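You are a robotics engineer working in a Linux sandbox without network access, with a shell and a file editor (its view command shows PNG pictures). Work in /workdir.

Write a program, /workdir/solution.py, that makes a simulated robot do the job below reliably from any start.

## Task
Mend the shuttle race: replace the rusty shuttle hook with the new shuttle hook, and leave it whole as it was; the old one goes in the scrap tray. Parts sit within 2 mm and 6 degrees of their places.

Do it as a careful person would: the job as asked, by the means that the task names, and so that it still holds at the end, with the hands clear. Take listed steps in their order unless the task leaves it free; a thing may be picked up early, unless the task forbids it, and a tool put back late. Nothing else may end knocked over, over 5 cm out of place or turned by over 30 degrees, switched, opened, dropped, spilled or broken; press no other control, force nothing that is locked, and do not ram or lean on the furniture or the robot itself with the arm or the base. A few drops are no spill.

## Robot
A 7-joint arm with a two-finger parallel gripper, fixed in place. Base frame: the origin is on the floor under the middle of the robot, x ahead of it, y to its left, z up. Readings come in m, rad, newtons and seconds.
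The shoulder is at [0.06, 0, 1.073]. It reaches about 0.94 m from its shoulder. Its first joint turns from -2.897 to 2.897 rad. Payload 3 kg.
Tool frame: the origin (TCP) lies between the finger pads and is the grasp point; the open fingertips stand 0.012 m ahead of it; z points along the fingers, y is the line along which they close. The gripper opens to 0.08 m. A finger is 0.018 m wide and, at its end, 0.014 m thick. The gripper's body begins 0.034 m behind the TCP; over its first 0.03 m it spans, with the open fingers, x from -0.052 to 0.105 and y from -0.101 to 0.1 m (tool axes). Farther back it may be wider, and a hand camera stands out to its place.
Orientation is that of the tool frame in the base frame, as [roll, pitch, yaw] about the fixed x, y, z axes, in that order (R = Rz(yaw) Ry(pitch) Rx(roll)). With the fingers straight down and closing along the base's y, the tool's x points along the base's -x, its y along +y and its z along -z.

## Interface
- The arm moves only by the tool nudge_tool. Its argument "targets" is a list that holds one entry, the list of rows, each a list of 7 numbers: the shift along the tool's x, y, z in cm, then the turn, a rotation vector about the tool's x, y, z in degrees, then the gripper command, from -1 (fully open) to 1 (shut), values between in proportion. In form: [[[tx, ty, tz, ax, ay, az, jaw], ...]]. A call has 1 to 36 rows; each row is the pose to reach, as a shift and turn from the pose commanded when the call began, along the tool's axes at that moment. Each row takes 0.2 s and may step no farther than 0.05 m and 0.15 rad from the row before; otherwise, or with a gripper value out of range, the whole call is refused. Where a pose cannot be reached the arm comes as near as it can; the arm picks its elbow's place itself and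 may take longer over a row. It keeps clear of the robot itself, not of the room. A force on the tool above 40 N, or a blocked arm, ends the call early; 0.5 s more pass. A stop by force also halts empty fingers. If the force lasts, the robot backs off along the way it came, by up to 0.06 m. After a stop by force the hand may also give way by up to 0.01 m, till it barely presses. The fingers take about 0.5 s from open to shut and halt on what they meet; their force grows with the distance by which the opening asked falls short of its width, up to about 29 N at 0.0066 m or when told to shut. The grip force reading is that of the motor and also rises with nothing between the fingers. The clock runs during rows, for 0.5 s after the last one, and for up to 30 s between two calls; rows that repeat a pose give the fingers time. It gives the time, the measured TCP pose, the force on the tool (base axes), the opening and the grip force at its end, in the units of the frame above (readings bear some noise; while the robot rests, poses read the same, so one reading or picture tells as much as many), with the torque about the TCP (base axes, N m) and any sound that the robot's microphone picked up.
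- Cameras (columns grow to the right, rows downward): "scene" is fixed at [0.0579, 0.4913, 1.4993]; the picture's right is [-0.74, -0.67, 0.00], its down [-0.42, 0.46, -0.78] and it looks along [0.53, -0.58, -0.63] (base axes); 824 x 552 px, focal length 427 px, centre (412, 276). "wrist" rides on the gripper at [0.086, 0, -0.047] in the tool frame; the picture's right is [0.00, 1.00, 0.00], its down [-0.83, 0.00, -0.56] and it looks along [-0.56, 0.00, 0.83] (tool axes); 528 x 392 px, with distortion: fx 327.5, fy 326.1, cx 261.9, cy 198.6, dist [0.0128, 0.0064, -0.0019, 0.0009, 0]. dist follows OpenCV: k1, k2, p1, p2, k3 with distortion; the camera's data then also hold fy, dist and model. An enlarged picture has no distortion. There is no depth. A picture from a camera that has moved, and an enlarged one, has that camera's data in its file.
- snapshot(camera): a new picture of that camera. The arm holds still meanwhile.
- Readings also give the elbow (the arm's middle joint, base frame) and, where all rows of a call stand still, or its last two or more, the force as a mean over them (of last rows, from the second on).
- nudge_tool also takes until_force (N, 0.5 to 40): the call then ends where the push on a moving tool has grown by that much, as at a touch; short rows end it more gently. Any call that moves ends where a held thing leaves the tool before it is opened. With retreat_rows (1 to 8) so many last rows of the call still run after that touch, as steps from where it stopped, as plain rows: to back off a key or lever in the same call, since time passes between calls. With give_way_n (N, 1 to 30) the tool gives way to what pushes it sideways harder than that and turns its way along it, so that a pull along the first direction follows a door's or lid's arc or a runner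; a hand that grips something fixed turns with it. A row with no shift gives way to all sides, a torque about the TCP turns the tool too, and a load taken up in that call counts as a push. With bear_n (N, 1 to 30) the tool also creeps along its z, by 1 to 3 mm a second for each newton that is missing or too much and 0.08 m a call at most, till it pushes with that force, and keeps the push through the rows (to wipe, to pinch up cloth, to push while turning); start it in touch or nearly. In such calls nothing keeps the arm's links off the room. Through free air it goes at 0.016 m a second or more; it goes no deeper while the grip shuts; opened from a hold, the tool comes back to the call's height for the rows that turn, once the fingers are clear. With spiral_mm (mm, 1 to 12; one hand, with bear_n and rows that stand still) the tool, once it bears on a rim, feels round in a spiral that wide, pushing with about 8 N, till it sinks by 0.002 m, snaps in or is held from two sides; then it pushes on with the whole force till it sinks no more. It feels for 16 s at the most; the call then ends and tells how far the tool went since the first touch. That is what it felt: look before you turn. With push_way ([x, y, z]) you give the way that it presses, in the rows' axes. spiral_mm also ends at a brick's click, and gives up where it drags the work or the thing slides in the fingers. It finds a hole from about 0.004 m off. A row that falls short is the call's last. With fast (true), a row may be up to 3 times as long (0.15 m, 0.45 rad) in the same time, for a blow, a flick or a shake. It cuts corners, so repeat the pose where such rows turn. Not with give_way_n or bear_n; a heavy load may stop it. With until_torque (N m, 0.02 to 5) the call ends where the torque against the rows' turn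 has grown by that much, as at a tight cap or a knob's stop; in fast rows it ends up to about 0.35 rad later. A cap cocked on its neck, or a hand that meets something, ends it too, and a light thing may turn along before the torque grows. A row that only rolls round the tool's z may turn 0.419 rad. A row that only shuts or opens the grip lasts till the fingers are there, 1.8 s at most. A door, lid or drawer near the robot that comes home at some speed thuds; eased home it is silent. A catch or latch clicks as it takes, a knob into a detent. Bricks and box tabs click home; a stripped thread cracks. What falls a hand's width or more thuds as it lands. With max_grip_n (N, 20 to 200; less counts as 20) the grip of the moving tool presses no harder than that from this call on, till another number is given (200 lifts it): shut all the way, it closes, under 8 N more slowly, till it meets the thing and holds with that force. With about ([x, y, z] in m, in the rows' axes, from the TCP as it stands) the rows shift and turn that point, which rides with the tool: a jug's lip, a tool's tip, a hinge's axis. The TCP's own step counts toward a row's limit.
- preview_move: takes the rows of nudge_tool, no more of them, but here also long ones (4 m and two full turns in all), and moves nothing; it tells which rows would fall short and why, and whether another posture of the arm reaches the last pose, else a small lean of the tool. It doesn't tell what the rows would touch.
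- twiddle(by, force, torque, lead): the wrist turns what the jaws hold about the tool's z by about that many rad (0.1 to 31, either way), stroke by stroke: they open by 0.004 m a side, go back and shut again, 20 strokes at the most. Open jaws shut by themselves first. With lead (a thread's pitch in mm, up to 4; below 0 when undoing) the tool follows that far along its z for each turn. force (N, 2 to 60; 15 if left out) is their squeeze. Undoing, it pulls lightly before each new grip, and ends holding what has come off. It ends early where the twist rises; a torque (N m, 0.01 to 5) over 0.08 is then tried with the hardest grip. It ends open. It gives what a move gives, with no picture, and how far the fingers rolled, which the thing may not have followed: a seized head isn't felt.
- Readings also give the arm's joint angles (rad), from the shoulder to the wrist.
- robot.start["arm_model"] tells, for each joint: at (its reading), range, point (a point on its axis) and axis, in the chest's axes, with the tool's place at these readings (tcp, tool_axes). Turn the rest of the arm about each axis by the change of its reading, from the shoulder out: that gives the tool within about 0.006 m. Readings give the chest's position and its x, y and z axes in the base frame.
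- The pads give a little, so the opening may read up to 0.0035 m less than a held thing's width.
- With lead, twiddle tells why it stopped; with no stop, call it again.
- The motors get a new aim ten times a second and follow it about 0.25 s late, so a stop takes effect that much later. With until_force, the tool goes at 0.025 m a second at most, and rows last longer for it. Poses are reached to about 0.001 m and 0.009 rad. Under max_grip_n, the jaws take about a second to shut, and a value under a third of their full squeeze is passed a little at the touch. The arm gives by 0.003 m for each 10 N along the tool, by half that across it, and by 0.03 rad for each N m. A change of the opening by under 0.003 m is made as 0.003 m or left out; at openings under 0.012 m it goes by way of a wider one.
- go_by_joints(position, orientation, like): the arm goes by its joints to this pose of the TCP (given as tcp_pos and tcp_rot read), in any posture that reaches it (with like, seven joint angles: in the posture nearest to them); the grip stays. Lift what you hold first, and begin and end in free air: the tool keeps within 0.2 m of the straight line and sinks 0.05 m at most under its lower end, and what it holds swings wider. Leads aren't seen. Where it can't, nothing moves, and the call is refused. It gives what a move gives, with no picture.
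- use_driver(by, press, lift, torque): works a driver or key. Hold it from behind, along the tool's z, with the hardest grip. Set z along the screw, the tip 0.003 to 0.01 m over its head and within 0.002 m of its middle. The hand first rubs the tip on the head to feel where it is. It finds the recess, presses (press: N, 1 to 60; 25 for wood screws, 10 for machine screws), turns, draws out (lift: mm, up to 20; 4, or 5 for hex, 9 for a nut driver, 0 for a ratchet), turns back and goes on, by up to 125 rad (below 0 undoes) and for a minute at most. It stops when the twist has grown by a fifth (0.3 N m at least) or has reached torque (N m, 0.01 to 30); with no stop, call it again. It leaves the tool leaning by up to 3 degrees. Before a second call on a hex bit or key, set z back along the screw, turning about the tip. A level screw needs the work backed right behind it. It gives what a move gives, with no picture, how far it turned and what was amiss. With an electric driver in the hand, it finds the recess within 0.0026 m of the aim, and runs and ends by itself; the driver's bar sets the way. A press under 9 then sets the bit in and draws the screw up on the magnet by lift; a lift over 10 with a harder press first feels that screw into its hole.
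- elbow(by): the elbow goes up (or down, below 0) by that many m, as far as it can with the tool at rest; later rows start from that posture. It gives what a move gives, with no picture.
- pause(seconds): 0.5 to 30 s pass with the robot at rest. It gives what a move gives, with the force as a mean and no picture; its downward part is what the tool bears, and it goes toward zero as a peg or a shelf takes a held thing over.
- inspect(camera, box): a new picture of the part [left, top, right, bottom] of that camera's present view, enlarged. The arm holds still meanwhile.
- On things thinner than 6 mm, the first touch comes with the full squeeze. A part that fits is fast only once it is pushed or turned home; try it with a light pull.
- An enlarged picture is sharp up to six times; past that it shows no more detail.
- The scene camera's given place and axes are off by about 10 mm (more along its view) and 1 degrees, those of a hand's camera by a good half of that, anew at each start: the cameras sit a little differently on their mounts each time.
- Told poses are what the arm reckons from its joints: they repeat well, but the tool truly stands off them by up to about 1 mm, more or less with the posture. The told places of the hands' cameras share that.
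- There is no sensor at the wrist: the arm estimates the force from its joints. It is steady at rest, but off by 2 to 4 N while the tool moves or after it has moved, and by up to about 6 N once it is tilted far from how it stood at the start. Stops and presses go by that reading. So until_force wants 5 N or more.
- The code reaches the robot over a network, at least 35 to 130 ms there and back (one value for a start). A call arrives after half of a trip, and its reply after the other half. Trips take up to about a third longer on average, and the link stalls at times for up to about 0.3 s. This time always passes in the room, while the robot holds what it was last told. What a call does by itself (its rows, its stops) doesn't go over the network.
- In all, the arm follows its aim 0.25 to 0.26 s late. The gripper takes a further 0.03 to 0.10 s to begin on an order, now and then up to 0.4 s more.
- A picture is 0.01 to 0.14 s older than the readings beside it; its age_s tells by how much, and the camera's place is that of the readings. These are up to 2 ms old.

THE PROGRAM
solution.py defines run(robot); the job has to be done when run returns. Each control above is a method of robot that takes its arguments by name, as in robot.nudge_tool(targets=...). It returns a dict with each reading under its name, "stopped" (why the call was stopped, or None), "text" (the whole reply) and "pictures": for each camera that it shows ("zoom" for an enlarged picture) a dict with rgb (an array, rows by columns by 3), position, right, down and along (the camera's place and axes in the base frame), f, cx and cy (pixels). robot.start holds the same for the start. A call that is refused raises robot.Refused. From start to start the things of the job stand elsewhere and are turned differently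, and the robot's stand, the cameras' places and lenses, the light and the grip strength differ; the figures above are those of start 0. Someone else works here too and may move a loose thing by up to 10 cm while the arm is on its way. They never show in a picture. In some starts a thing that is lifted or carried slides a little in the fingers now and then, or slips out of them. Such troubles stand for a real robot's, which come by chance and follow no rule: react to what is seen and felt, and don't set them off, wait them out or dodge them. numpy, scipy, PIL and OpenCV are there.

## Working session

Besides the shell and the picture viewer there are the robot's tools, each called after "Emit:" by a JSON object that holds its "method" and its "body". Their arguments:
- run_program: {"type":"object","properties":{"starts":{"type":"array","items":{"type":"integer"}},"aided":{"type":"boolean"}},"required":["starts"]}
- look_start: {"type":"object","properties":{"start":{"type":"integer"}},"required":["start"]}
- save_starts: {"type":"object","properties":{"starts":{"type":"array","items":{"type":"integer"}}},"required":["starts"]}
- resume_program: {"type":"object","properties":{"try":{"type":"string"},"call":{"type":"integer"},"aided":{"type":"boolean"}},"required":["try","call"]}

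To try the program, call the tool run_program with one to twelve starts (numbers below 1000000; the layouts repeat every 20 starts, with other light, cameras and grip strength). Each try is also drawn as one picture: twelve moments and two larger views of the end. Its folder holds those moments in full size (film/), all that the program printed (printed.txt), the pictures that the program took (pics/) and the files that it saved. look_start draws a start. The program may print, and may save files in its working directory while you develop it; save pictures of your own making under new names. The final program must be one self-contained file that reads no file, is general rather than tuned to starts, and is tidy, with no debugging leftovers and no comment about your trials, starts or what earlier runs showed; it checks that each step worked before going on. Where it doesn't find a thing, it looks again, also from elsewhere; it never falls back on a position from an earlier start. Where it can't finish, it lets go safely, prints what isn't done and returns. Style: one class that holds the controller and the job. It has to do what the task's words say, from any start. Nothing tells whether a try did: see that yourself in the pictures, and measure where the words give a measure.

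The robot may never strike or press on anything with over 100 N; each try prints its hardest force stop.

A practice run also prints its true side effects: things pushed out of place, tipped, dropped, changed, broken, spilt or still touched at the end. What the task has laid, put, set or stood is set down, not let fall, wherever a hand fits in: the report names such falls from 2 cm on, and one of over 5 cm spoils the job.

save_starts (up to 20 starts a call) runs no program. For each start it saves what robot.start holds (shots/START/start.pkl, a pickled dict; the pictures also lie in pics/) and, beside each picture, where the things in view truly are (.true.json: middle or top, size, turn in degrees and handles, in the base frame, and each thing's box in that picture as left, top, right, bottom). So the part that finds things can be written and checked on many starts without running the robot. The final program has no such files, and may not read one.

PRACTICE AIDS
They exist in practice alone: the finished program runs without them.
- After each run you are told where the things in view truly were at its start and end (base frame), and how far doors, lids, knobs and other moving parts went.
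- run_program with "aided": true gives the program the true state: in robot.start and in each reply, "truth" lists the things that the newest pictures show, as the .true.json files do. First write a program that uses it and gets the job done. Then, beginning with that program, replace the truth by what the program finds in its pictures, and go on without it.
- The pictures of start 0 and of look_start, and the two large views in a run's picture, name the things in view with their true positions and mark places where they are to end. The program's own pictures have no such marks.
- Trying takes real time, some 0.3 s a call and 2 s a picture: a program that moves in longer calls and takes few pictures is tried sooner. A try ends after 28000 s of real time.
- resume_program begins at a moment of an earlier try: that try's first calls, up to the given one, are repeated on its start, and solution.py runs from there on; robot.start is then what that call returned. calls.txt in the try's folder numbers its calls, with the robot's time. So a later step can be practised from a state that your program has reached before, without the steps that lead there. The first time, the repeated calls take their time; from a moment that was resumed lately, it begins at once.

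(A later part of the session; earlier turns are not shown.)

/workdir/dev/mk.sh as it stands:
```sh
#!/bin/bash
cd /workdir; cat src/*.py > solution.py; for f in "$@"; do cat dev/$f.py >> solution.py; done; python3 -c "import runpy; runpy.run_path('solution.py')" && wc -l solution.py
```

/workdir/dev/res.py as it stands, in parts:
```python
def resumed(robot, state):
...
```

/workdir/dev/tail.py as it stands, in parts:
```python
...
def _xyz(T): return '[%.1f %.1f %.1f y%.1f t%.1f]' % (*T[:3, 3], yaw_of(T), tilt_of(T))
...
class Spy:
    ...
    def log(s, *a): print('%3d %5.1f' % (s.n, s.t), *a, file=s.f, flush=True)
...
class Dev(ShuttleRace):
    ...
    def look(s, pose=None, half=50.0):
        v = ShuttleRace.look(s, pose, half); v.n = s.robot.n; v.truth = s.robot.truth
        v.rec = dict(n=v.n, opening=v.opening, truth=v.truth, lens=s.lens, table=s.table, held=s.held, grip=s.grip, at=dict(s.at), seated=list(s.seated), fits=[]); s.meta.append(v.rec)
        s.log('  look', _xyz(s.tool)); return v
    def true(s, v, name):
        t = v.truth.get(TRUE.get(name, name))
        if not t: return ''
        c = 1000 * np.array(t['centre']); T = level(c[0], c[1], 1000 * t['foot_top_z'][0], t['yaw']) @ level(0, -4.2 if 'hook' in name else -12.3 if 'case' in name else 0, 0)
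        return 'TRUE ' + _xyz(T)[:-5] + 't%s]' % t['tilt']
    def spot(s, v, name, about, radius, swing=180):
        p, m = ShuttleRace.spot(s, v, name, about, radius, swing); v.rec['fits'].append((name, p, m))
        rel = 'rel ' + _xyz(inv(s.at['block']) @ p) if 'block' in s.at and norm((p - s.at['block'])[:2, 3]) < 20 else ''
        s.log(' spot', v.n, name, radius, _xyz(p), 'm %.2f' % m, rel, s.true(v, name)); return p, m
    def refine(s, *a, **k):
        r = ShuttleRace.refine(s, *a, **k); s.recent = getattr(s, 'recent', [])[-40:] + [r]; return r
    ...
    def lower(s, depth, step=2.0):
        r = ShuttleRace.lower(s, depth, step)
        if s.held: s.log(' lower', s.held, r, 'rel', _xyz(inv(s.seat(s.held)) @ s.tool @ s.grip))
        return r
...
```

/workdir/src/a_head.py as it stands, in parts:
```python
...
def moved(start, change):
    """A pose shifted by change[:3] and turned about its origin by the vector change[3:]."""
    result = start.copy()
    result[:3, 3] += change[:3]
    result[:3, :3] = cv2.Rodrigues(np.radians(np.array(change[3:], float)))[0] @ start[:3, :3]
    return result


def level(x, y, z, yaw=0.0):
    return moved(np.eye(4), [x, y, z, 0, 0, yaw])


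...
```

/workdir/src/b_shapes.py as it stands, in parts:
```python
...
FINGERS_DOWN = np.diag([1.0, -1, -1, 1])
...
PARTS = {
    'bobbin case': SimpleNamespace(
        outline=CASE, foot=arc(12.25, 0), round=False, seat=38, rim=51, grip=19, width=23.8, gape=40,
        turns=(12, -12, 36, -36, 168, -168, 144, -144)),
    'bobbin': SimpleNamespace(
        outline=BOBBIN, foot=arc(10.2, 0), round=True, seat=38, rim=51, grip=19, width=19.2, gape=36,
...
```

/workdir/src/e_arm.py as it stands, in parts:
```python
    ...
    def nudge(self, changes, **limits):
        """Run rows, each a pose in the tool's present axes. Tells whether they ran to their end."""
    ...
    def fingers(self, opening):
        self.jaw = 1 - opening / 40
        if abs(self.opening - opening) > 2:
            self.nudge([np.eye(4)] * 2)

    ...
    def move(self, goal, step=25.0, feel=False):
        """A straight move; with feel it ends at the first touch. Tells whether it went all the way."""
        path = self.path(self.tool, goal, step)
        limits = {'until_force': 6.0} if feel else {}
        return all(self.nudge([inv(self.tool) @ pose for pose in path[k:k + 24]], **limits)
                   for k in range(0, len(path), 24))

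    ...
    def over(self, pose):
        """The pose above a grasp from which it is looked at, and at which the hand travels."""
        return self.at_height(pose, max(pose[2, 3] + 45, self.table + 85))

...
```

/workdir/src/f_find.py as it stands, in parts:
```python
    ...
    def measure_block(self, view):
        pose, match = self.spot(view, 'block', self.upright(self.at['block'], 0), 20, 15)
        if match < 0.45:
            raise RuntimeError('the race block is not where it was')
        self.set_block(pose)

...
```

```bash
cd /workdir; grep -vE "nudge|look|spot" runs/022_start11/log.txt | sed 's/np.float64//g' | cut -c1-160
```

```text
  0   0.0 HEARD pop
  1  82.5 R up z 0.1 F [-0.3  0.9 -2.5] T [0.04, -0.08, -0.01] snap
  2  83.4 R up z 0.1 F [-0.6  0.4 -3.6] T [0.03, -0.07, -0.01] 
  3  84.4 R up z 0.1 F [-0.7  0.6 -6.2] T [0.03, -0.08, -0.03] 
  4  85.4 R up z 0.1 F [-0.7  0.8 -9.4] T [0.01, -0.06, -0.02] 
  5  86.3 R up z 0.1 F [ -0.8   0.9 -12.1] T [0.01, -0.07, -0.02] 
  6  87.3 R up z 0.4 F [ -0.8   0.1 -14.3] T [0.0, -0.07, -0.03] 
  7  88.3 R ease z 0.1 F [-1.1 -4.1 -6.2] T [-0.05, -0.02, -0.01] 
  8  89.3 R ease z 0.2 F [-1.2 -5.2 -0.6] T [-0.09, -0.01, -0.01] 
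  9  91.6 OPEN 
 11  93.2 SEEN [-0.4 -0.3 34.4 y0.0 t0.0]
 13  97.5 SHUT  [-2.6 -0.8  0.7]
 14  99.2 R up z -0.5 F [-2.5 -0.3 -2.1] T [0.21, -0.25, 0.04] 
 15 100.2 R up z -0.5 F [-2.7 -0.4 -5.4] T [0.18, -0.27, 0.05] 
 16 101.2 R up z -0.5 F [-2.8 -0.5 -8.6] T [0.2, -0.27, 0.05] 
 17 102.2 R up z -0.5 F [ -2.6  -0.4 -11.6] T [0.2, -0.25, 0.04] 
 18 103.1 R up z -0.1 F [ -2.6  -0.9 -13.7] T [0.15, -0.25, 0.01] 
 19 104.1 R down z -0.3 F [ -2.4  -0.8 -13.5] T [0.16, -0.24, 0.04] 
 20 105.8 R down z 2.5 F [-0.6 -0.3  0. ] T [0.04, -0.02, 0.12] pop
 21 106.8 R down z 1.2 F [-0.4  0.1  0. ] T [0.04, -0.05, 0.08] 
 22 107.8 R down z 0.5 F [-1.2 -0.9  1.3] T [0.13, -0.05, 0.08] 
 23 108.7 R down z 0.5 F [-1.5 -1.1  3.1] T [0.14, -0.03, 0.09] 
 24 109.7 R down z 0.4 F [-1.5 -1.8  5. ] T [0.12, -0.03, 0.08] 
 25 110.7 R down z 0.4 F [-1.4 -2.3  6.7] T [0.14, 0.0, 0.1] 
 26 111.6 R down z 0.3 F [-0.4 -1.7  8.1] T [0.13, -0.03, 0.09] 
 27 112.6 R down z 0.4 F [-0.6 -2.5  9.8] T [0.1, -0.05, 0.08] 
 28 113.6 R down z 0.4 F [-0.4 -3.3 11.7] T [0.09, -0.03, 0.08] 
 29 114.6 R down z 0.4 F [-1.4 -2.1 12.9] T [0.09, 0.0, 0.1] 
 30 115.5 R down z 0.3 F [-0.6 -4.9 15.1] T [0.06, -0.04, 0.09] 
 31 116.5 R down z 0.3 F [-1.6 -4.1 16.5] T [0.08, -0.06, 0.08] 
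 32 117.5 R down z 0.2 F [-0.9 -7.5 18.8] T [0.04, -0.06, 0.11] 
 33 118.5 R down z -1.1 F [-1.3 -4.2 17.6] T [0.06, -0.03, 0.1] 
 34 119.4 R down z -1.1 F [-1.4 -4.9 18.5] T [0.06, -0.02, 0.09] 
 35 120.4 R down z -1.1 F [-1.4 -5.6 20.3] T [0.02, -0.02, 0.09] 
 36 121.3 R down z -2.5 F [-1.6 -5.5 20.1] T [-0.05, -0.06, 0.07] 
 37 122.3 R down z -2.5 F [-1.7 -6.4 22.1] T [-0.09, -0.06, 0.07] 
 38 123.3 R down z -2.6 F [-1.6 -7.4 23.8] T [-0.11, -0.04, 0.07] 
 39 124.3 R ease z -2.4 F [-1.3 -1.3 11.4] T [0.02, -0.07, 0.05] 
 40 125.2 R ease z -2.1 F [-1.2  0.   6.3] T [0.08, -0.07, 0.07] 
 41 126.2 R ease z -2.1 F [-1.2 -0.8  3.5] T [0.08, -0.1, 0.08] 
 42 127.2 R ease z -2.0 F [-1.   0.2  1.4] T [0.1, -0.1, 0.04] 
 43 128.2 R up z -1.4 F [-1.  -0.4  0.2] T [0.1, -0.1, 0.04] 
 44 129.1 R up z -0.5 F [-0.9 -0.9  0. ] T [0.1, -0.06, 0.04] 
 45 130.1 R up z 0.3 F [-0.8 -0.7 -0.4] T [0.1, -0.08, 0.06] 
 46 131.1 R up z 1.4 F [-1.2 -0.6 -0.3] T [0.08, -0.13, 0.05] 
 47 132.1 R up z 2.6 F [-1.3 -0.9 -0.5] T [0.1, -0.2, 0.05] 
 48 133.0 R up z 3.6 F [-1.4 -0.8 -0.5] T [0.11, -0.18, 0.08] 
 49 134.0 R up z 4.5 F [-1.5 -0.8 -0.9] T [0.1, -0.17, 0.07] 
 50 135.2 OPEN 
 52 136.9 SEEN [0.0 0.1 34.9 y-0.0 t0.0]
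 54 141.0 SHUT  [-0.6 -0.7  1. ]
 55 141.9 R up z 0.7 F [-0.4 -0.6  0.1] T [0.13, -0.07, 0.0] 
 56 142.9 R up z 1.6 F [-0.6 -0.5 -0.4] T [0.1, -0.11, -0.02] 
 57 143.9 R up z 2.5 F [-0.7 -0.5 -0.9] T [0.07, -0.12, 0.0] 
 58 144.9 R up z 3.4 F [-0.9 -0.7 -1.1] T [0.12, -0.13, 0.01] 
 59 145.8 R up z 4.2 F [-0.6 -0.8 -1.5] T [0.17, -0.13, 0.02] 
 60 146.8 R down z 4.2 F [-0.5 -0.9 -1.5] T [0.18, -0.11, 0.02] 
 61 147.8 R down z 3.0 F [-0.9 -1.1 -1. ] T [0.18, -0.17, 0.03] 
 62 148.8 R down z 1.7 F [-1.1 -1.3 -0.6] T [0.16, -0.2, 0.04] 
 63 149.7 R down z 0.8 F [-1.1 -0.8 -0.3] T [0.17, -0.21, 0.08] 
 64 150.7 R down z 0.0 F [-1.5 -0.5  0.1] T [0.22, -0.21, 0.07] 
 65 151.7 R down z -0.1 F [-1.4 -1.3  2.3] T [0.25, -0.23, 0.08] 
 66 152.6 R down z -0.1 F [-1.4 -2.   4.5] T [0.24, -0.22, 0.06] 
 67 153.6 R down z -0.1 F [-1.5 -2.5  6. ] T [0.22, -0.22, 0.07] 
 68 154.6 R down z -0.1 F [-2.5 -1.8  7.4] T [0.21, -0.21, 0.06] 
 69 155.6 R down z -0.2 F [-1.4 -0.6  8.8] T [0.21, -0.2, 0.08] 
 70 156.5 R down z -0.2 F [-0.6 -2.9 10.8] T [0.19, -0.21, 0.06] 
 71 157.5 R down z -0.2 F [-1.6 -2.1 12.3] T [0.18, -0.21, 0.06] 
 72 158.6 R down z -0.2 F [-1.8 -2.9 14.1] T [0.16, -0.21, 0.05] 
 73 159.5 R down z -0.3 F [-1.8 -4.  16. ] T [0.15, -0.18, 0.08] 
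 74 160.5 R down z -0.3 F [-1.8 -4.9 17.7] T [0.12, -0.2, 0.08] 
 75 161.5 R down z -0.4 F [-1.9 -5.9 19.5] T [0.12, -0.21, 0.1] 
 76 162.4 R down z -2.5 F [-2.1 -5.1 17.2] T [0.24, -0.18, 0.1] 
 77 163.4 R down z -2.5 F [-1.9 -5.1 17.4] T [0.21, -0.15, 0.07] 
 78 164.4 R down z -2.5 F [-1.8 -6.3 19.4] T [0.19, -0.13, 0.08] 
 79 165.3 R down z -2.7 F [-2.  -7.2 21. ] T [0.21, -0.16, 0.08] 
 80 166.3 R ease z -2.5 F [-1.5 -2.3 10.8] T [0.31, -0.18, 0.06] 
 81 167.3 R ease z -2.4 F [-1.4 -0.6  5.6] T [0.31, -0.17, 0.08] 
 82 168.3 R ease z -2.4 F [-2.1 -0.9  4.1] T [0.26, -0.17, 0.07] 
 83 169.2 R ease z -2.2 F [-1.6 -1.4  1.1] T [0.24, -0.14, 0.07] 
 84 170.4 OPEN 
 86 172.0 SEEN [-0.5 -0.3 35.1 y-0.0 t0.0]
 88 176.3 SHUT  [-0.6  0.   1.1]
 89 177.3 R up z 1.5 F [-0.5  0.  -0.3] T [-0.02, -0.09, 0.06] 
 90 178.3 R up z 3.5 F [-0.8  0.  -1.1] T [-0.03, -0.15, 0.04] 
 91 179.2 R up z 6.0 F [-0.6 -0.2 -1.7] T [-0.01, -0.13, 0.05] 
```

```bash
cd /workdir; cat > dev/ex.py <<'EOF'
class Ex:
    def __init__(e, s, name='race ring'):
        e.s = s; e.name = name; e.z0 = s.table
    def rep(e, tag):
        s = e.s; r = s.robot.last
        s.log('R', tag, 'z %.1f' % (s.tool[2, 3] - e.z0), 'F', s.force, 'T', r['ft_torque'], 'w %.1f' % s.opening, r.get('heard', ''), (r['stopped'] or '')[:50])
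    def step(e, dz, tag, n=2, **k):
        e.s.nudge([level(0, 0, -dz)] * n, **k); e.rep(tag)
    def seen(e):
        s = e.s; v = s.look(s.at['block'] @ level(0, 0, 38), 42); s.measure_block(v)
        p, m = s.spot(v, e.name, s.at[e.name], 10); 
        q, m2 = s.refine(v, PARTS[e.name].outline, p, [2, 2, 2, 2, 2, 0.01 if PARTS[e.name].round else 3])
        s.log('SEEN', _xyz(inv(s.at['block']) @ p), _xyz(inv(s.at['block']) @ q), s.true(v, e.name)); return p
    def tool(e, z, turn=-30):
        return e.s.at['block'] @ level(0, 0, z, turn - 90) @ FINGERS_DOWN
    def above(e, turn=-30):
        s = e.s; s.move(s.over(s.tool), 10); s.move(e.tool(92, turn)); return e.seen()
    def press(e, turn=-30, forces=(8, 12, 16, 20, 24, 28), top=44, gap=38):
        s = e.s; s.fingers(gap); s.move(e.tool(top + 12 + 5, turn), 10); s.lower(6, 1.5); e.rep('touch')
        for f in forces:
            e.step(0, 'bear %d' % f, 5, bear_n=f)
            if 'snap' in s.robot.last.get('heard', ''): break
    def grip(e, z=47.5, turn=-30, **k):
        s = e.s; s.fingers(74); s.move(e.tool(z + 16, turn), 15); s.move(e.tool(z, turn), 4, feel=True); s.jaw = 1.0; s.nudge([np.eye(4)] * 2, **k); e.rep('grip')
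EOF
cat > dev/e1.py <<'EOF'
def run(robot):
    s = resumed(robot, '018_start11/state55.pkl'); e = Ex(s)
    e.seen(); e.press(); e.above(); e.grip(max_grip_n=20)
    for k in range(10):
        e.step(1.0, 'up')
        if s.tool[2, 3] - s.table > 53: break
    e.step(0, 'wait', 10)
    s.lower(8, 1.5); e.rep('lowered'); s.fingers(74); e.above()
EOF
dev/mk.sh tail res ex e1
```

```text
1100 solution.py
```

Emit:
{"method": "resume_program", "body": {"try": "runs/022_start11", "call": 149, "aided": true}}

```text
start 11: the program ran to its end; ended at 212 s after 33 calls; force stops 0; side effects: none; picture: runs/023_start11/film.png
truly, at the start (base frame, m): race block middle [0.118, 0.701, 0.804], turned 93.0 degrees; new shuttle hook middle [0.253, 0.655, 0.784], turned -87.0 degrees; race ring middle [0.118, 0.701, 0.816], turned 93.0 degrees; bobbin case middle [0.106, 0.7, 0.823], turned 93.0 degrees; rusty shuttle hook middle [0.114, 0.7, 0.82], turned 93.0 degrees; race scrap top [0.151, 0.547, 0.781], turned -30.0 degrees; scrap tray middle [0.151, 0.547, 0.787], turned -30.0 degrees; thread spool middle [-0.006, 0.566, 0.809], turned -88.0 degrees; thread spool middle [-0.054, 0.518, 0.809], turned -9.0 degrees; thread spool middle [-0.006, 0.614, 0.809], turned -136.0 degrees; thread spool middle [-0.054, 0.566, 0.809], turned -171.0 degrees; spool rack middle [-0.03, 0.59, 0.798], turned -90.0 degrees
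truly, at the end (base frame, m): race block middle [0.118, 0.7, 0.804], turned 93.0 degrees; new shuttle hook middle [0.253, 0.655, 0.784], turned -87.0 degrees; green bobbin middle [0.097, 0.598, 0.783], turned 64.0 degrees; race ring middle [0.118, 0.7, 0.817], turned 92.0 degrees; bobbin case middle [0.197, 0.757, 0.785], turned 93.0 degrees; rusty shuttle hook middle [0.114, 0.7, 0.82], turned 93.0 degrees; race scrap top [0.151, 0.547, 0.781], turned -30.0 degrees; thread spool middle [-0.006, 0.662, 0.809], turned 18.0 degrees; thread spool middle [-0.006, 0.614, 0.809], turned -136.0 degrees; scrap tray middle [0.151, 0.547, 0.787], turned -30.0 degrees; tailor's chalk middle [-0.019, 0.78, 0.778], turned -70.0 degrees; thread spool middle [-0.006, 0.566, 0.809], turned -88.0 degrees; thread spool middle [-0.054, 0.614, 0.809], turned -127.0 degrees; spool rack middle [-0.03, 0.59, 0.798], turned -90.0 degrees; thread spool middle [-0.054, 0.566, 0.809], turned -171.0 degrees; thread spool middle [-0.054, 0.518, 0.809], turned -9.0 degrees
```

```bash
cd /workdir; sed -n '60,66p;145,152p' runs/022_start11/calls.txt; grep -vE "nudge|look|spot" runs/023_start11/log.txt | sed 's/np.float64//g' | cut -c1-160
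```

```text
60 77.0 s nudge_tool
61 78.0 s nudge_tool
62 79.5 s nudge_tool
63 80.7 s nudge_tool
64 82.5 s nudge_tool
65 83.4 s nudge_tool
66 84.4 s nudge_tool
145 168.3 s nudge_tool
146 169.2 s nudge_tool
147 170.4 s nudge_tool
148 172.0 s nudge_tool
149 172.1 s inspect
150 174.7 s nudge_tool
151 176.3 s nudge_tool
152 177.3 s nudge_tool
  1   0.0 SEEN [-0.1 -0.1 34.9 y-0.0 t0.0] [-0.3 -0.4 35.4 y-0.0 t0.2] TRUE [119.0 700.0 812.0 y92.0 t0]
  4 176.5 R touch z 57.4 F [-0.7  0.1  4.1] T [-0.13, -0.13, 0.01] w 37.8  
  5 178.1 R bear 8 z 57.3 F [ 0.2 -0.6  8.9] T [-0.16, -0.12, 0.04] w 37.8  
  6 179.6 R bear 12 z 57.2 F [-0.8 -0.3 10.7] T [-0.15, -0.12, 0.02] w 37.8  
  7 181.2 R bear 16 z 57.2 F [-0.8 -2.7 15.9] T [-0.21, -0.09, 0.04] w 37.8  
  8 182.8 R bear 20 z 57.1 F [-1.  -4.7 19.9] T [-0.26, -0.08, 0.04] w 37.8  
  9 184.4 R bear 24 z 57.0 F [-1.1 -6.4 23.4] T [-0.31, -0.07, 0.06] w 37.8  
 10 185.9 R bear 28 z 56.1 F [-0.8 -9.3 28. ] T [-0.43, -0.06, 0.05] w 37.8 snap 
 13 188.3 SEEN [-0.2 -0.2 34.2 y0.0 t0.0] [-0.3 -0.3 34.4 y-0.0 t0.1] TRUE [118.0 700.0 811.0 y92.0 t0]
 17 194.2 R grip z 47.3 F [-0.3 -0.7  0.7] T [-0.03, 0.09, -0.01] w 57.0  
 18 195.2 R up z 47.3 F [-0.5 -0.8  0.4] T [-0.04, 0.08, 0.0] w 57.0  
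 19 196.2 R up z 47.3 F [-0.5 -0.2 -2.1] T [-0.04, 0.09, 0.01] w 57.0  
 20 197.2 R up z 47.3 F [-0.5 -0.1 -4.9] T [-0.01, 0.06, 0.02] w 57.0  
 21 198.1 R up z 47.3 F [-0.6 -0.3 -7.8] T [0.04, 0.05, 0.02] w 57.0  
 22 199.1 R up z 47.3 F [ -0.7  -0.4 -11.2] T [0.06, 0.05, 0.03] w 57.0  
 23 200.1 R up z 47.6 F [ -0.4  -0.3 -13.3] T [-0.05, 0.09, 0.03] w 56.8  
 24 201.0 R up z 48.2 F [ -0.5  -0.4 -15.9] T [-0.02, 0.08, -0.04] w 56.8  
 25 202.0 R up z 49.8 F [ -0.5  -0.5 -16.8] T [0.03, 0.1, 0.0] w 56.8  
 26 203.0 R up z 50.3 F [ -0.4  -0.5 -17. ] T [0.04, 0.12, 0.01] w 56.8  
 27 203.9 R up z 51.0 F [ -0.3  -0.3 -17. ] T [-0.01, 0.13, -0.01] w 56.8  
 28 206.5 R wait z 51.5 F [ -0.4  -0.3 -17.1] T [-0.03, 0.12, 0.0] w 56.8  
 29 208.1 R lowered z 54.5 F [-0.8 -0.4  1.9] T [-0.01, -0.02, 0.14] w 56.8 pop stopped in row 5: the force on the tool changed by
 33 211.6 SEEN [0.2 0.0 34.9 y-0.0 t0.0] [0.0 -0.2 35.4 y-0.0 t0.1] TRUE [118.0 700.0 812.0 y92.0 t0]
```

```bash
cd /workdir; cat > dev/e1.py <<'EOF'
def run(robot):
    s = resumed(robot, '018_start11/state55.pkl'); e = Ex(s)
    popped = lambda: 'pop' in s.robot.last.get('heard', '')
    def reset():
        s.move(e.tool(48), 1.5, feel=True); e.rep('back'); s.fingers(74); s.move(e.tool(62), 10); e.press(forces=(29, 30), top=43); s.move(e.tool(62), 10); e.grip(max_grip_n=20)
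    def pull(f):
        for k in range(4):
            if s.force[2] < -f + 1.5 or popped(): break
            e.step(0.3 * (f + s.force[2]), 'pull')
    def wiggle(tag, vec, sizes):
        s.log('=====', tag); pull(10)
        for a in sizes:
            if popped(): break
            v = np.array(vec, float) * a
            s.nudge([moved(np.eye(4), v * k) for k in (0.5, 1, 1, 0, -1, -1, 0)]); e.rep('%s %.1f' % (tag, a))
        reset()
    e.seen(); e.grip(max_grip_n=20)
    for k in range(8):
        e.step(1.2, 'up')
        if s.tool[2, 3] - s.table > 50 or popped(): break
    for k in range(8):
        if s.force[2] > -5 or popped(): break
        e.step(-1.2, 'down')
    reset()
    wiggle('twist', [0, 0, 0, 0, 0, 1], (1, 2, 4))
    wiggle('rockx', [0, 0, 0, 1, 0, 0], (1, 2, 3))
    wiggle('rocky', [0, 0, 0, 0, 1, 0], (1, 2, 3))
    wiggle('shifty', [0, 1, 0, 0, 0, 0], (1, 2))
EOF
dev/mk.sh tail res ex e1
```

```text
1120 solution.py
```

Emit:
{"method": "resume_program", "body": {"try": "runs/018_start11", "call": 59, "aided": false}}

```text
start 11: the program ran to its end; ended at 191 s after 88 calls; force stops 0; side effects: race ring is still touched; picture: runs/024_start11/film.png
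truly, at the start (base frame, m): race block middle [0.118, 0.701, 0.804], turned 93.0 degrees; new shuttle hook middle [0.253, 0.655, 0.784], turned -87.0 degrees; race ring middle [0.118, 0.701, 0.816], turned 93.0 degrees; bobbin case middle [0.106, 0.7, 0.823], turned 93.0 degrees; rusty shuttle hook middle [0.114, 0.7, 0.82], turned 93.0 degrees; race scrap top [0.151, 0.547, 0.781], turned -30.0 degrees; scrap tray middle [0.151, 0.547, 0.787], turned -30.0 degrees; thread spool middle [-0.006, 0.566, 0.809], turned -88.0 degrees; thread spool middle [-0.054, 0.518, 0.809], turned -9.0 degrees; thread spool middle [-0.006, 0.614, 0.809], turned -136.0 degrees; thread spool middle [-0.054, 0.566, 0.809], turned -171.0 degrees; spool rack middle [-0.03, 0.59, 0.798], turned -90.0 degrees
truly, at the end (base frame, m): race block middle [0.119, 0.7, 0.804], turned 93.0 degrees; new shuttle hook middle [0.253, 0.655, 0.784], turned -87.0 degrees; green bobbin middle [0.097, 0.598, 0.783], turned 64.0 degrees; race ring middle [0.119, 0.7, 0.816], turned 90.0 degrees; bobbin case middle [0.197, 0.757, 0.785], turned 93.0 degrees; rusty shuttle hook middle [0.114, 0.7, 0.82], turned 93.0 degrees; race scrap top [0.151, 0.547, 0.781], turned -30.0 degrees; thread spool middle [-0.006, 0.662, 0.809], turned 18.0 degrees; thread spool middle [-0.006, 0.614, 0.809], turned -136.0 degrees; scrap tray middle [0.151, 0.547, 0.787], turned -30.0 degrees; thread spool middle [-0.006, 0.566, 0.809], turned -88.0 degrees; spool rack middle [-0.03, 0.59, 0.798], turned -90.0 degrees; thread spool middle [-0.054, 0.566, 0.809], turned -171.0 degrees; thread spool middle [-0.054, 0.518, 0.809], turned -9.0 degrees; button dish middle [-0.15, 0.76, 0.79], turned -90.0 degrees; button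 middle [-0.144, 0.587, 0.777], turned -87.0 degrees
```

```bash
cd /workdir; grep -vE "nudge|look|spot" runs/024_start11/log.txt | sed 's/np.float64//g' | cut -c1-130
```

```text
  1   0.0 SEEN [0.0 -0.2 34.1 y0.0 t0.0] [-0.0 -0.3 34.3 y-0.0 t0.2] 
  5  81.2 R grip z 47.2 F [-0.9  0.4  0.8] T [-0.07, -0.06, 0.05] w 57.0  
  6  82.1 R up z 47.2 F [-0.8  0.7 -1.7] T [-0.05, -0.05, 0.06] w 57.0  
  7  83.1 R up z 47.2 F [-1.   0.8 -4.4] T [-0.07, -0.08, 0.08] w 57.0  
  8  84.1 R up z 51.4 F [-0.6 -0.1 -0.9] T [0.04, -0.08, 0.1] w 57.0 pop 
  9  85.3 R back z 48.4 F [-0.6  0.4  0.6] T [0.01, -0.09, 0.13] w 57.0  
 14  92.2 R touch z 57.5 F [-1.1 -1.9  0.4] T [0.11, 0.0, 0.09] w 37.9  stopped in row 5: the force on the tool changed by
 15  93.7 R bear 29 z 56.2 F [ -1.7 -15.7  27.8] T [-0.19, 0.06, 0.08] w 38.1 snap 
 20  99.5 R grip z 46.9 F [-1.6 -1.5  0. ] T [0.08, -0.18, 0.05] w 57.1  
 20  99.5 ===== twist
 21 100.4 R pull z 46.9 F [-1.4  0.7 -7.2] T [0.12, -0.19, 0.06] w 57.1  
 22 101.4 R pull z 46.9 F [ -1.3  -0.1 -10.7] T [0.1, -0.18, 0.08] w 57.1  
 23 103.3 R twist 1.0 z 48.2 F [-1.5 -1.7 -9.6] T [0.16, -0.15, 0.12] w 56.8  
 24 105.3 R twist 2.0 z 48.7 F [-0.8 -2.  -7.2] T [0.02, 0.06, 0.14] w 57.0  
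 25 107.4 R twist 4.0 z 50.7 F [ 0.4 -4.  -4.6] T [0.14, -0.23, 0.11] w 56.8  
 26 108.8 R back z 50.7 F [-0.9 -1.9 -2.8] T [0.14, -0.23, 0.03] w 56.8  stopped in row 2: the force on the tool changed by
 31 115.2 R touch z 56.4 F [-1.9 -2.2  4. ] T [0.01, -0.1, 0.11] w 37.7  
 32 116.8 R bear 29 z 56.3 F [ -2.7 -14.9  29.3] T [-0.2, -0.06, 0.09] w 38.1  
 33 118.4 R bear 30 z 56.3 F [ -2.6 -15.1  29.3] T [-0.2, -0.07, 0.11] w 38.1  
 38 124.4 R grip z 47.2 F [-2.  -0.3  0.2] T [0.03, -0.11, 0.01] w 57.0  
 38 124.4 ===== rockx
 39 125.4 R pull z 47.2 F [-1.9  2.3 -5.4] T [0.07, -0.13, -0.01] w 57.0  
 40 126.4 R pull z 47.3 F [-1.7  4.2 -9.2] T [0.11, -0.13, 0.0] w 57.0  
 41 128.3 R rockx 1.0 z 51.8 F [-0.8 -1.1 -0.7] T [0.15, -0.04, 0.06] w 56.8 pop 
 42 129.5 R back z 49.3 F [-1.2 -1.3  0.1] T [0.15, -0.06, 0.06] w 56.8  
 47 135.9 R touch z 57.6 F [-1.  -1.3  1.5] T [0.15, -0.12, 0.05] w 39.5  stopped in row 5: the force on the tool changed by
 48 137.5 R bear 29 z 56.3 F [ -1.7 -11.8  26.2] T [-0.18, -0.05, 0.09] w 38.1 snap 
 53 143.2 R grip z 48.4 F [-0.7 -0.3 -0.2] T [0.04, 0.06, 0.04] w 56.8  
 53 143.2 ===== rocky
 54 144.2 R pull z 48.4 F [-0.5  1.9 -6.9] T [0.06, 0.04, 0.05] w 56.8  
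 55 145.2 R pull z 48.4 F [-0.6  0.4 -8.7] T [0.06, 0.05, 0.05] w 56.8  
 56 147.2 R rocky 1.0 z 48.8 F [-0.5 -0.9 -8.4] T [0.05, 0.07, 0.09] w 56.8  
 57 149.2 R rocky 2.0 z 49.5 F [-1.3 -0.5 -9.5] T [0.1, -0.04, 0.04] w 56.8  
 58 151.2 R rocky 3.0 z 50.4 F [-1.9 -0.1 -7.4] T [-0.17, -0.08, -0.03] w 56.8  
 59 152.4 R back z 50.4 F [-1.6 -1.1 -3. ] T [-0.18, -0.07, -0.04] w 56.8  stopped in row 2: the force on the tool changed by
 64 159.3 R touch z 56.3 F [-1.1 -2.2  4.4] T [-0.04, -0.09, 0.1] w 37.8  
 65 160.8 R bear 29 z 56.2 F [ -1.8 -14.9  29.6] T [-0.31, 0.04, 0.1] w 37.9  
 66 162.4 R bear 30 z 56.2 F [ -1.9 -14.9  29.5] T [-0.31, 0.05, 0.11] w 37.9  
 71 168.1 R grip z 47.6 F [-1.3 -0.2  0.1] T [0.02, -0.14, 0.05] w 56.8  
 71 168.1 ===== shifty
 72 169.1 R pull z 47.6 F [-1.2  0.8 -4.9] T [0.05, -0.16, 0.05] w 56.8  
 73 170.1 R pull z 47.6 F [ -1.2   1.2 -10.4] T [0.06, -0.13, 0.07] w 56.8  
 74 172.0 R shifty 1.0 z 47.6 F [ -1.1   0.3 -11.7] T [0.03, -0.16, 0.05] w 56.8  
 75 174.0 R shifty 2.0 z 48.0 F [ -1.7   2.2 -13.3] T [0.0, -0.12, 0.08] w 56.8  
 76 174.8 R back z 47.9 F [ -1.5   2.7 -13.3] T [0.07, -0.15, 0.1] w 56.8  
 81 182.2 R touch z 56.4 F [-0.7 -2.3  3.8] T [0.03, -0.01, -0.05] w 38.4  
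 82 183.7 R bear 29 z 56.2 F [ -1.6 -15.2  29.5] T [-0.26, 0.07, -0.02] w 38.6  
 83 185.3 R bear 30 z 56.2 F [ -1.5 -15.   29.2] T [-0.28, 0.07, -0.02] w 38.6  
 88 191.3 R grip z 47.5 F [-1.6 -0.7  0.1] T [0.0, -0.18, -0.02] w 57.0  
```

```bash
cd /workdir; cat > dev/e1.py <<'EOF'
def run(robot):
    s = resumed(robot, '018_start11/state55.pkl'); e = Ex(s); s.jaw = 1.0
    heard = lambda: s.robot.last.get('heard', '')
    def pull_free():
        rest = s.force[2] if abs(s.force[2]) < 2 else 0
        for rock in (1, 1.5, 2, 2.5, 0):
            lift = 0.3 * (13 - (rest - s.force[2]))
            s.nudge([level(0, 0, -lift * k / 3) for k in (1, 2, 3)]); e.rep('lift %.1f' % lift)
            if rest - s.force[2] < 6: return
            s.nudge([moved(np.eye(4), [0, 0, 0, rock * k, 0, 0]) for k in (0.5, 1, 0, -1, -1, 0)]); e.rep('rock %.1f' % rock)
            if 'pop' in heard(): return
        s.log('STUCK')
    def press(turn, mode):
        s.fingers(38); s.move(e.tool(61, turn), 10); rest = s.force.copy(); s.lower(5, 1.5); e.rep('touch')
        if mode == 0: e.step(0, 'bear+give', 8, bear_n=30, give_way_n=3)
        elif mode == 1: e.step(0, 'bear', 8, bear_n=30)
        else:
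            for f in (12, 20, 24, 28, 32, 35):
                d = (s.force - rest - [0, 0, f]) * [0.12, 0.12, 0.3]
                s.nudge([level(*d @ s.tool[:3, :3] * k) for k in (0.5, 1)]); e.rep('push %d' % f)
                if 'snap' in heard(): break
        s.move(e.tool(62, turn), 10); e.rep('up')
    pull_free()
    for k, turn in enumerate((-30, 10, 30, -10, -50, 50)):
        s.log('=====', k)
        s.move(level(0, 0, 48.5 - (s.tool[2, 3] - s.table)) @ s.tool, 1.5, feel=True); s.fingers(74); s.move(level(0, 0, 14) @ s.tool, 10)
        press(turn, (2, 0, 2, 0, 2, 1)[k]); e.grip(turn=turn, max_grip_n=20); pull_free()
EOF
dev/mk.sh tail res ex e1
```

```text
1119 solution.py
```

Emit:
{"method": "resume_program", "body": {"try": "runs/022_start11", "call": 64, "aided": false}}

```text
start 11: the program ran to its end; ended at 265 s after 132 calls; force stops 0; side effects: race ring is still touched; picture: runs/025_start11/film.png
truly, at the start (base frame, m): race block middle [0.118, 0.701, 0.804], turned 93.0 degrees; new shuttle hook middle [0.253, 0.655, 0.784], turned -87.0 degrees; race ring middle [0.118, 0.701, 0.816], turned 93.0 degrees; bobbin case middle [0.106, 0.7, 0.823], turned 93.0 degrees; rusty shuttle hook middle [0.114, 0.7, 0.82], turned 93.0 degrees; race scrap top [0.151, 0.547, 0.781], turned -30.0 degrees; scrap tray middle [0.151, 0.547, 0.787], turned -30.0 degrees; thread spool middle [-0.006, 0.566, 0.809], turned -88.0 degrees; thread spool middle [-0.054, 0.518, 0.809], turned -9.0 degrees; thread spool middle [-0.006, 0.614, 0.809], turned -136.0 degrees; thread spool middle [-0.054, 0.566, 0.809], turned -171.0 degrees; spool rack middle [-0.03, 0.59, 0.798], turned -90.0 degrees
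truly, at the end (base frame, m): race block middle [0.118, 0.701, 0.804], turned 93.0 degrees; new shuttle hook middle [0.253, 0.655, 0.784], turned -87.0 degrees; green bobbin middle [0.097, 0.598, 0.783], turned 64.0 degrees; race ring middle [0.118, 0.701, 0.82], turned 94.0 degrees; bobbin case middle [0.197, 0.757, 0.785], turned 93.0 degrees; rusty shuttle hook middle [0.113, 0.701, 0.82], turned 93.0 degrees; race scrap top [0.151, 0.547, 0.781], turned -30.0 degrees; thread spool middle [-0.006, 0.662, 0.809], turned 18.0 degrees; scrap tray middle [0.151, 0.547, 0.787], turned -30.0 degrees; thread spool middle [-0.006, 0.566, 0.809], turned -88.0 degrees; spool rack middle [-0.03, 0.59, 0.798], turned -90.0 degrees; thread spool middle [-0.054, 0.566, 0.809], turned -171.0 degrees; thread spool middle [-0.054, 0.518, 0.809], turned -9.0 degrees; button dish middle [-0.15, 0.76, 0.79], turned -90.0 degrees; leaflet middle [0.181, 1.088, 0.908], turned 90.0 degrees; pattern weight middle [-0.1, 1.05, 0.794], turned -70.0 degrees
```

```bash
cd /workdir; grep -vE "nudge|look|spot" runs/025_start11/log.txt | sed 's/np.float64//g' | cut -c1-110
```

```text
  1  83.6 R lift 3.1 z 47.7 F [ -0.4   2.7 -10. ] T [0.06, -0.08, -0.01] w 56.6  
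  2  85.4 R rock 1.0 z 47.8 F [  0.5  -0.4 -12.2] T [0.14, -0.17, -0.03] w 56.6  
  3  86.6 R lift 0.2 z 47.9 F [  0.6  -0.6 -12.7] T [0.13, -0.16, -0.08] w 56.6  
  4  88.3 R rock 1.5 z 47.9 F [ -0.7  -0.8 -13.3] T [0.18, -0.05, 0.06] w 56.6  
  5  89.5 R lift -0.1 z 47.9 F [ -0.7  -1.2 -13.7] T [0.16, -0.03, 0.06] w 56.6  
  6  91.3 R rock 2.0 z 47.9 F [ -1.3  -3.2 -11.5] T [0.14, -0.06, 0.03] w 56.6  
  7  92.4 R lift 0.4 z 48.0 F [ -1.8  -3.4 -11.6] T [0.13, -0.06, 0.04] w 56.6  
  8  94.2 R rock 2.5 z 48.1 F [ -3.4  -1.2 -14.6] T [0.02, -0.11, -0.06] w 56.6  
  9  95.4 R lift -0.5 z 48.1 F [ -2.9  -0.9 -15.7] T [0.06, -0.14, -0.06] w 56.6  
 10  97.2 R rock 0.0 z 48.1 F [ -2.7  -1.1 -15.6] T [0.07, -0.14, -0.07] w 56.6  
 10  97.2 STUCK
 10  97.2 ===== 0
 16 105.0 R touch z 56.4 F [-1.1 -0.8  2.3] T [0.02, -0.03, 0.0] w 37.7  
 17 106.0 R push 12 z 56.3 F [-1.3 -3.1  7.1] T [0.01, 0.0, 0.01] w 37.5  
 18 106.9 R push 20 z 56.3 F [-2.5 -4.4 13.9] T [-0.05, 0.03, -0.01] w 37.5  
 19 107.9 R push 24 z 56.3 F [-1.6 -5.6 20.5] T [-0.14, 0.04, 0.0] w 37.5  
 20 108.8 R push 28 z 56.2 F [-1.7 -8.2 25.8] T [-0.18, 0.06, -0.01] w 37.5  
 21 109.8 R push 32 z 56.2 F [-1.5 -5.2 28.3] T [-0.25, 0.12, 0.01] w 37.5  
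 22 110.8 R push 35 z 56.2 F [-1.3 -1.8 30.5] T [-0.32, 0.15, -0.01] w 37.5  
 23 111.5 R up z 56.3 F [-1.1  2.7 20. ] T [-0.08, 0.02, 0.07] w 37.5  
 27 116.6 R grip z 48.2 F [-2.5 -4.6  1.9] T [0.15, -0.13, -0.05] w 56.8  
 28 117.8 R lift 3.9 z 48.2 F [-3.4 -2.4 -6.4] T [0.21, -0.15, -0.05] w 56.8  
 29 119.5 R rock 1.0 z 49.1 F [-3.2 -2.7 -8.4] T [0.0, -0.08, -0.11] w 56.8  
 30 120.7 R lift 0.8 z 49.1 F [-3.6 -2.4 -8.4] T [0.01, -0.09, -0.12] w 56.8  
 31 122.5 R rock 1.5 z 50.9 F [-2.5 -2.7 -7. ] T [-0.02, 0.07, -0.14] w 56.8  
 32 123.8 R lift 1.2 z 50.9 F [-2.6 -2.4 -9. ] T [0.03, 0.04, -0.13] w 56.8  
 33 125.6 R rock 2.0 z 53.3 F [-3.2 -1.5 -2.4] T [-0.15, -0.27, -0.1] w 56.6  
 34 127.3 R lift 2.6 z 53.6 F [-4.6 -2.4 -5.3] T [0.02, -0.33, -0.09] w 56.3  
 35 128.9 R rock 2.5 z 57.4 F [-0.1  0.1  0.6] T [0.08, -0.11, -0.02] w 33.0  stopped in row 5: the held thing
 36 130.1 R lift 3.5 z 60.4 F [-0.8 -1.3 -1.6] T [0.06, -0.06, 0.12] w 3.5  
 36 130.1 ===== 1
 42 139.2 R touch z 56.5 F [-0.8  0.   0.9] T [0.02, -0.16, 0.04] w 37.7  
 43 141.3 R bear+give z 56.1 F [-0.9 -1.8 30.2] T [-0.17, -0.14, 0.08] w 37.7  
 44 142.1 R up z 56.1 F [ 0.4  0.5 18.2] T [0.13, -0.14, 0.06] w 37.7  
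 48 147.1 R grip z 47.7 F [-0.5 -1.7  1. ] T [0.23, -0.03, -0.03] w 56.7  
 49 148.3 R lift 3.9 z 47.7 F [ 0.3  0.7 -7.7] T [0.3, -0.03, -0.04] w 56.7  
 50 150.1 R rock 1.0 z 49.2 F [ 0.5 -4.4 -8.8] T [0.14, -0.13, -0.04] w 56.8  
 51 151.2 R lift 1.0 z 49.2 F [-0.4 -1.6 -9.8] T [0.12, -0.11, -0.05] w 56.7  
 52 153.0 R rock 1.5 z 51.4 F [-1.2 -1.9 -6.6] T [0.1, -0.13, -0.07] w 56.7  
 53 154.2 R lift 1.6 z 51.4 F [-1.3 -0.1 -9.1] T [0.14, -0.14, -0.05] w 56.7  
 54 156.5 R rock 2.0 z 53.8 F [-1.5 -1.6 -5.2] T [0.09, -0.12, 0.03] w 55.9  
 55 157.7 R lift 2.0 z 53.8 F [-0.4 -3.1 -6.4] T [0.14, -0.12, 0.05] w 55.9  
 56 159.4 R rock 2.5 z 57.1 F [-1.6 -1.2  0.4] T [0.13, -0.08, -0.01] w 21.4  stopped in row 4: the held thing
 57 160.6 R lift 3.7 z 58.3 F [-0.5 -2.5 -2.5] T [0.09, -0.04, -0.03] w 4.1  
 57 160.6 ===== 2
 63 169.3 R touch z 56.5 F [-2.5 -0.3  0.6] T [-0.01, -0.23, 0.04] w 37.9  
 64 170.3 R push 12 z 56.2 F [-2.6 -2.6  6.6] T [-0.07, -0.19, 0.0] w 37.7  
 65 171.2 R push 20 z 56.1 F [-1.5 -4.  12.7] T [-0.11, -0.22, 0.03] w 37.8  
 66 172.2 R push 24 z 56.1 F [-1.6 -7.  18.3] T [-0.16, -0.19, 0.04] w 37.8  
 67 173.2 R push 28 z 56.1 F [-1.7 -5.3 24.4] T [-0.23, -0.22, 0.04] w 37.8  
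 68 174.1 R push 32 z 56.1 F [-2.7 -4.8 27.5] T [-0.28, -0.25, 0.02] w 37.9  
 69 175.1 R push 35 z 56.1 F [-1.6 -4.2 30.6] T [-0.3, -0.27, 0.04] w 37.9  
 70 175.9 R up z 56.1 F [-1.5  1.1 19.9] T [-0.23, -0.35, -0.02] w 37.9  
 74 180.9 R grip z 48.8 F [-1.6 -0.3 -0.6] T [-0.06, -0.11, -0.02] w 56.8  
 75 182.1 R lift 3.9 z 48.8 F [-1.6  1.6 -7.7] T [-0.03, -0.14, -0.04] w 56.8  
 76 183.8 R rock 1.0 z 49.9 F [-2.5  0.3 -9.2] T [-0.16, -0.15, -0.01] w 56.8  
 77 185.0 R lift 1.3 z 50.1 F [ -2.2   0.5 -11.6] T [-0.14, -0.09, -0.01] w 56.8  
 78 186.8 R rock 1.5 z 53.5 F [-2.4 -0.8 -5.1] T [-0.23, -0.23, -0.06] w 56.6  
 79 188.5 R lift 2.5 z 53.9 F [-1.8 -0.1 -9.6] T [-0.17, -0.15, -0.01] w 56.1  
 80 189.3 R rock 2.0 z 56.8 F [-1.5 -0.1  0.3] T [-0.08, -0.12, -0.05] w 35.4  stopped in row 2: the held thin
 81 190.4 R lift 4.2 z 60.9 F [-0.9  0.1 -1.1] T [-0.09, -0.06, -0.12] w 4.2  
 81 190.4 ===== 3
 87 199.4 R touch z 56.8 F [-1.1  0.3  0.5] T [-0.08, -0.13, 0.06] w 39.2  
 88 201.6 R bear+give z 56.1 F [-2.5 -3.1 29.4] T [-0.1, -0.15, 0.03] w 39.6  
 89 202.4 R up z 56.2 F [-0.9  4.9 17.9] T [0.03, -0.16, 0.04] w 39.6  
 93 207.6 R grip z 48.0 F [-1.3 -0.5 -0.6] T [-0.04, -0.04, -0.06] w 56.7  
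 94 208.8 R lift 3.9 z 48.0 F [-1.1  2.7 -8.9] T [0.03, -0.06, -0.07] w 56.7  
 95 211.3 R rock 1.0 z 50.5 F [-0.6 -0.5 -1. ] T [0.15, 0.03, -0.08] w 56.7 pop 
 95 211.3 ===== 4
101 220.7 R touch z 57.4 F [-1.8  0.   0.1] T [0.09, -0.15, 0.15] w 37.9  stopped in row 4: the force on the t
102 221.7 R push 12 z 57.3 F [-1.8 -0.9  4.9] T [0.03, -0.11, 0.15] w 37.9  
103 222.7 R push 20 z 57.4 F [-1.9 -1.3 11.2] T [-0.01, -0.1, 0.14] w 37.9  
104 223.6 R push 24 z 57.3 F [-2.1 -4.9 18.7] T [-0.08, -0.08, 0.17] w 37.9  
105 224.6 R push 28 z 57.2 F [-2.1 -6.7 22.5] T [-0.12, -0.06, 0.17] w 37.9  
106 225.6 R push 32 z 56.4 F [-3.3 -6.9 26.1] T [-0.16, -0.03, 0.14] w 37.9 snap 
107 226.4 R up z 56.4 F [-2.8 -1.1 14.7] T [0.01, 0.08, 0.08] w 37.9  
111 231.4 R grip z 48.2 F [-1.1 -0.2 -0.8] T [0.04, -0.13, -0.03] w 57.1  
112 232.6 R lift 3.9 z 48.3 F [-1.   2.5 -8.8] T [0.05, -0.13, -0.01] w 57.1  
113 234.3 R rock 1.0 z 49.3 F [-0.9  0.4 -8.8] T [0.09, -0.12, 0.04] w 57.1  
114 235.5 R lift 1.5 z 50.3 F [-1.5 -0.2 -9.9] T [0.08, -0.16, 0.02] w 57.1  
115 237.2 R rock 1.5 z 52.7 F [-0.7 -0.6 -4. ] T [0.0, -0.02, 0.11] w 57.1  
116 238.4 R lift 2.9 z 52.8 F [-0.6  0.9 -8.6] T [0.07, -0.08, 0.1] w 57.0  
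117 240.0 R rock 2.0 z 56.8 F [0.1 0.4 1.3] T [0.07, -0.03, 0.07] w 27.6  stopped in row 4: the held thing lef
118 241.9 R lift 4.5 z 60.1 F [-0.2  0.1 -3.5] T [0.15, -0.02, -0.02] w 3.6  
118 241.9 ===== 5
124 254.1 R touch z 56.5 F [-0.1 -1.8  0.5] T [0.13, -0.01, -0.03] w 37.7  
125 256.2 R bear z 56.3 F [ -0.6 -16.3  30.3] T [-0.07, 0.09, -0.03] w 37.2  
126 257.0 R up z 56.3 F [ 0.3 -6.6 16.1] T [0.04, -0.07, -0.09] w 37.4  
130 262.0 R grip z 47.7 F [-1.  -1.3 -0.6] T [0.02, -0.03, 0.0] w 57.1  
131 263.1 R lift 3.9 z 47.8 F [-0.7  2.2 -8.7] T [0.05, -0.03, -0.01] w 57.1  
132 264.9 R rock 1.0 z 51.5 F [-1.3 -1.1 -2.2] T [0.18, -0.17, 0.04] w 57.0 pop 
```

```bash
cd /workdir; cat > dev/e1.py <<'EOF'
def run(robot):
    s = resumed(robot, '018_start11/state55.pkl'); e = Ex(s); s.jaw = 1.0
    heard = lambda: s.robot.last.get('heard', '')
    up = lambda *zs, **k: s.nudge([level(0, 0, -z) for z in zs], **k)
    def pull_free():
        up(1.5, 3, 4.5); e.rep('lift')
        if s.force[2] > -6: return
        for k in range(3):
            up(2, 4, 4, 0, 0); e.rep('bump')
            if s.force[2] > -6: return
        for d in (6, 10):
            up(-4, -4, d, d, 0, 0, fast=True); e.rep('jerk %d' % d)
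            if s.force[2] > -6: return
        s.log('STUCK'); up(-4.5)
    def press(turn):
        s.fingers(38); s.move(e.tool(61, turn), 10); s.lower(5, 1.5); e.rep('touch')
        e.step(0, 'bear+give', 8, bear_n=30, give_way_n=3)
        up(5, 10, 16); e.rep('up')
    pull_free()
    for k, turn in enumerate((-30, 10, 30, -10, -50, 50)):
        s.log('=====', k)
        s.move(level(0, 0, 48.5 - (s.tool[2, 3] - s.table)) @ s.tool, 1.5, feel=True); s.fingers(74); s.move(level(0, 0, 14) @ s.tool, 10)
        press(turn); e.above(turn); e.grip(turn=turn, max_grip_n=20); s.nudge([np.eye(4)], max_grip_n=200); e.rep('full'); pull_free()
EOF
dev/mk.sh tail res ex e1
```

```text
1115 solution.py
```

Emit:
{"method": "resume_program", "body": {"try": "runs/022_start11", "call": 64, "aided": false}}

```text
start 11: the program ran to its end; ended at 253 s after 127 calls; force stops 0; side effects: race ring is still touched; picture: runs/026_start11/film.png
truly, at the start (base frame, m): race block middle [0.118, 0.701, 0.804], turned 93.0 degrees; new shuttle hook middle [0.253, 0.655, 0.784], turned -87.0 degrees; race ring middle [0.118, 0.701, 0.816], turned 93.0 degrees; bobbin case middle [0.106, 0.7, 0.823], turned 93.0 degrees; rusty shuttle hook middle [0.114, 0.7, 0.82], turned 93.0 degrees; race scrap top [0.151, 0.547, 0.781], turned -30.0 degrees; scrap tray middle [0.151, 0.547, 0.787], turned -30.0 degrees; thread spool middle [-0.006, 0.566, 0.809], turned -88.0 degrees; thread spool middle [-0.054, 0.518, 0.809], turned -9.0 degrees; thread spool middle [-0.006, 0.614, 0.809], turned -136.0 degrees; thread spool middle [-0.054, 0.566, 0.809], turned -171.0 degrees; spool rack middle [-0.03, 0.59, 0.798], turned -90.0 degrees
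truly, at the end (base frame, m): race block middle [0.118, 0.699, 0.804], turned 94.0 degrees; new shuttle hook middle [0.253, 0.655, 0.784], turned -87.0 degrees; green bobbin middle [0.097, 0.598, 0.783], turned 64.0 degrees; race ring middle [0.118, 0.699, 0.816], turned 95.0 degrees; bobbin case middle [0.197, 0.757, 0.785], turned 93.0 degrees; rusty shuttle hook middle [0.113, 0.699, 0.82], turned 94.0 degrees; race scrap top [0.151, 0.547, 0.781], turned -30.0 degrees; thread spool middle [-0.006, 0.662, 0.809], turned 18.0 degrees; scrap tray middle [0.151, 0.547, 0.787], turned -30.0 degrees; thread spool middle [-0.006, 0.566, 0.809], turned -88.0 degrees; spool rack middle [-0.03, 0.59, 0.798], turned -90.0 degrees; thread spool middle [-0.054, 0.566, 0.809], turned -171.0 degrees; thread spool middle [-0.054, 0.518, 0.809], turned -9.0 degrees; button dish middle [-0.15, 0.76, 0.79], turned -90.0 degrees; leaflet middle [0.181, 1.088, 0.908], turned 90.0 degrees; pattern weight middle [-0.1, 1.05, 0.794], turned -70.0 degrees
```

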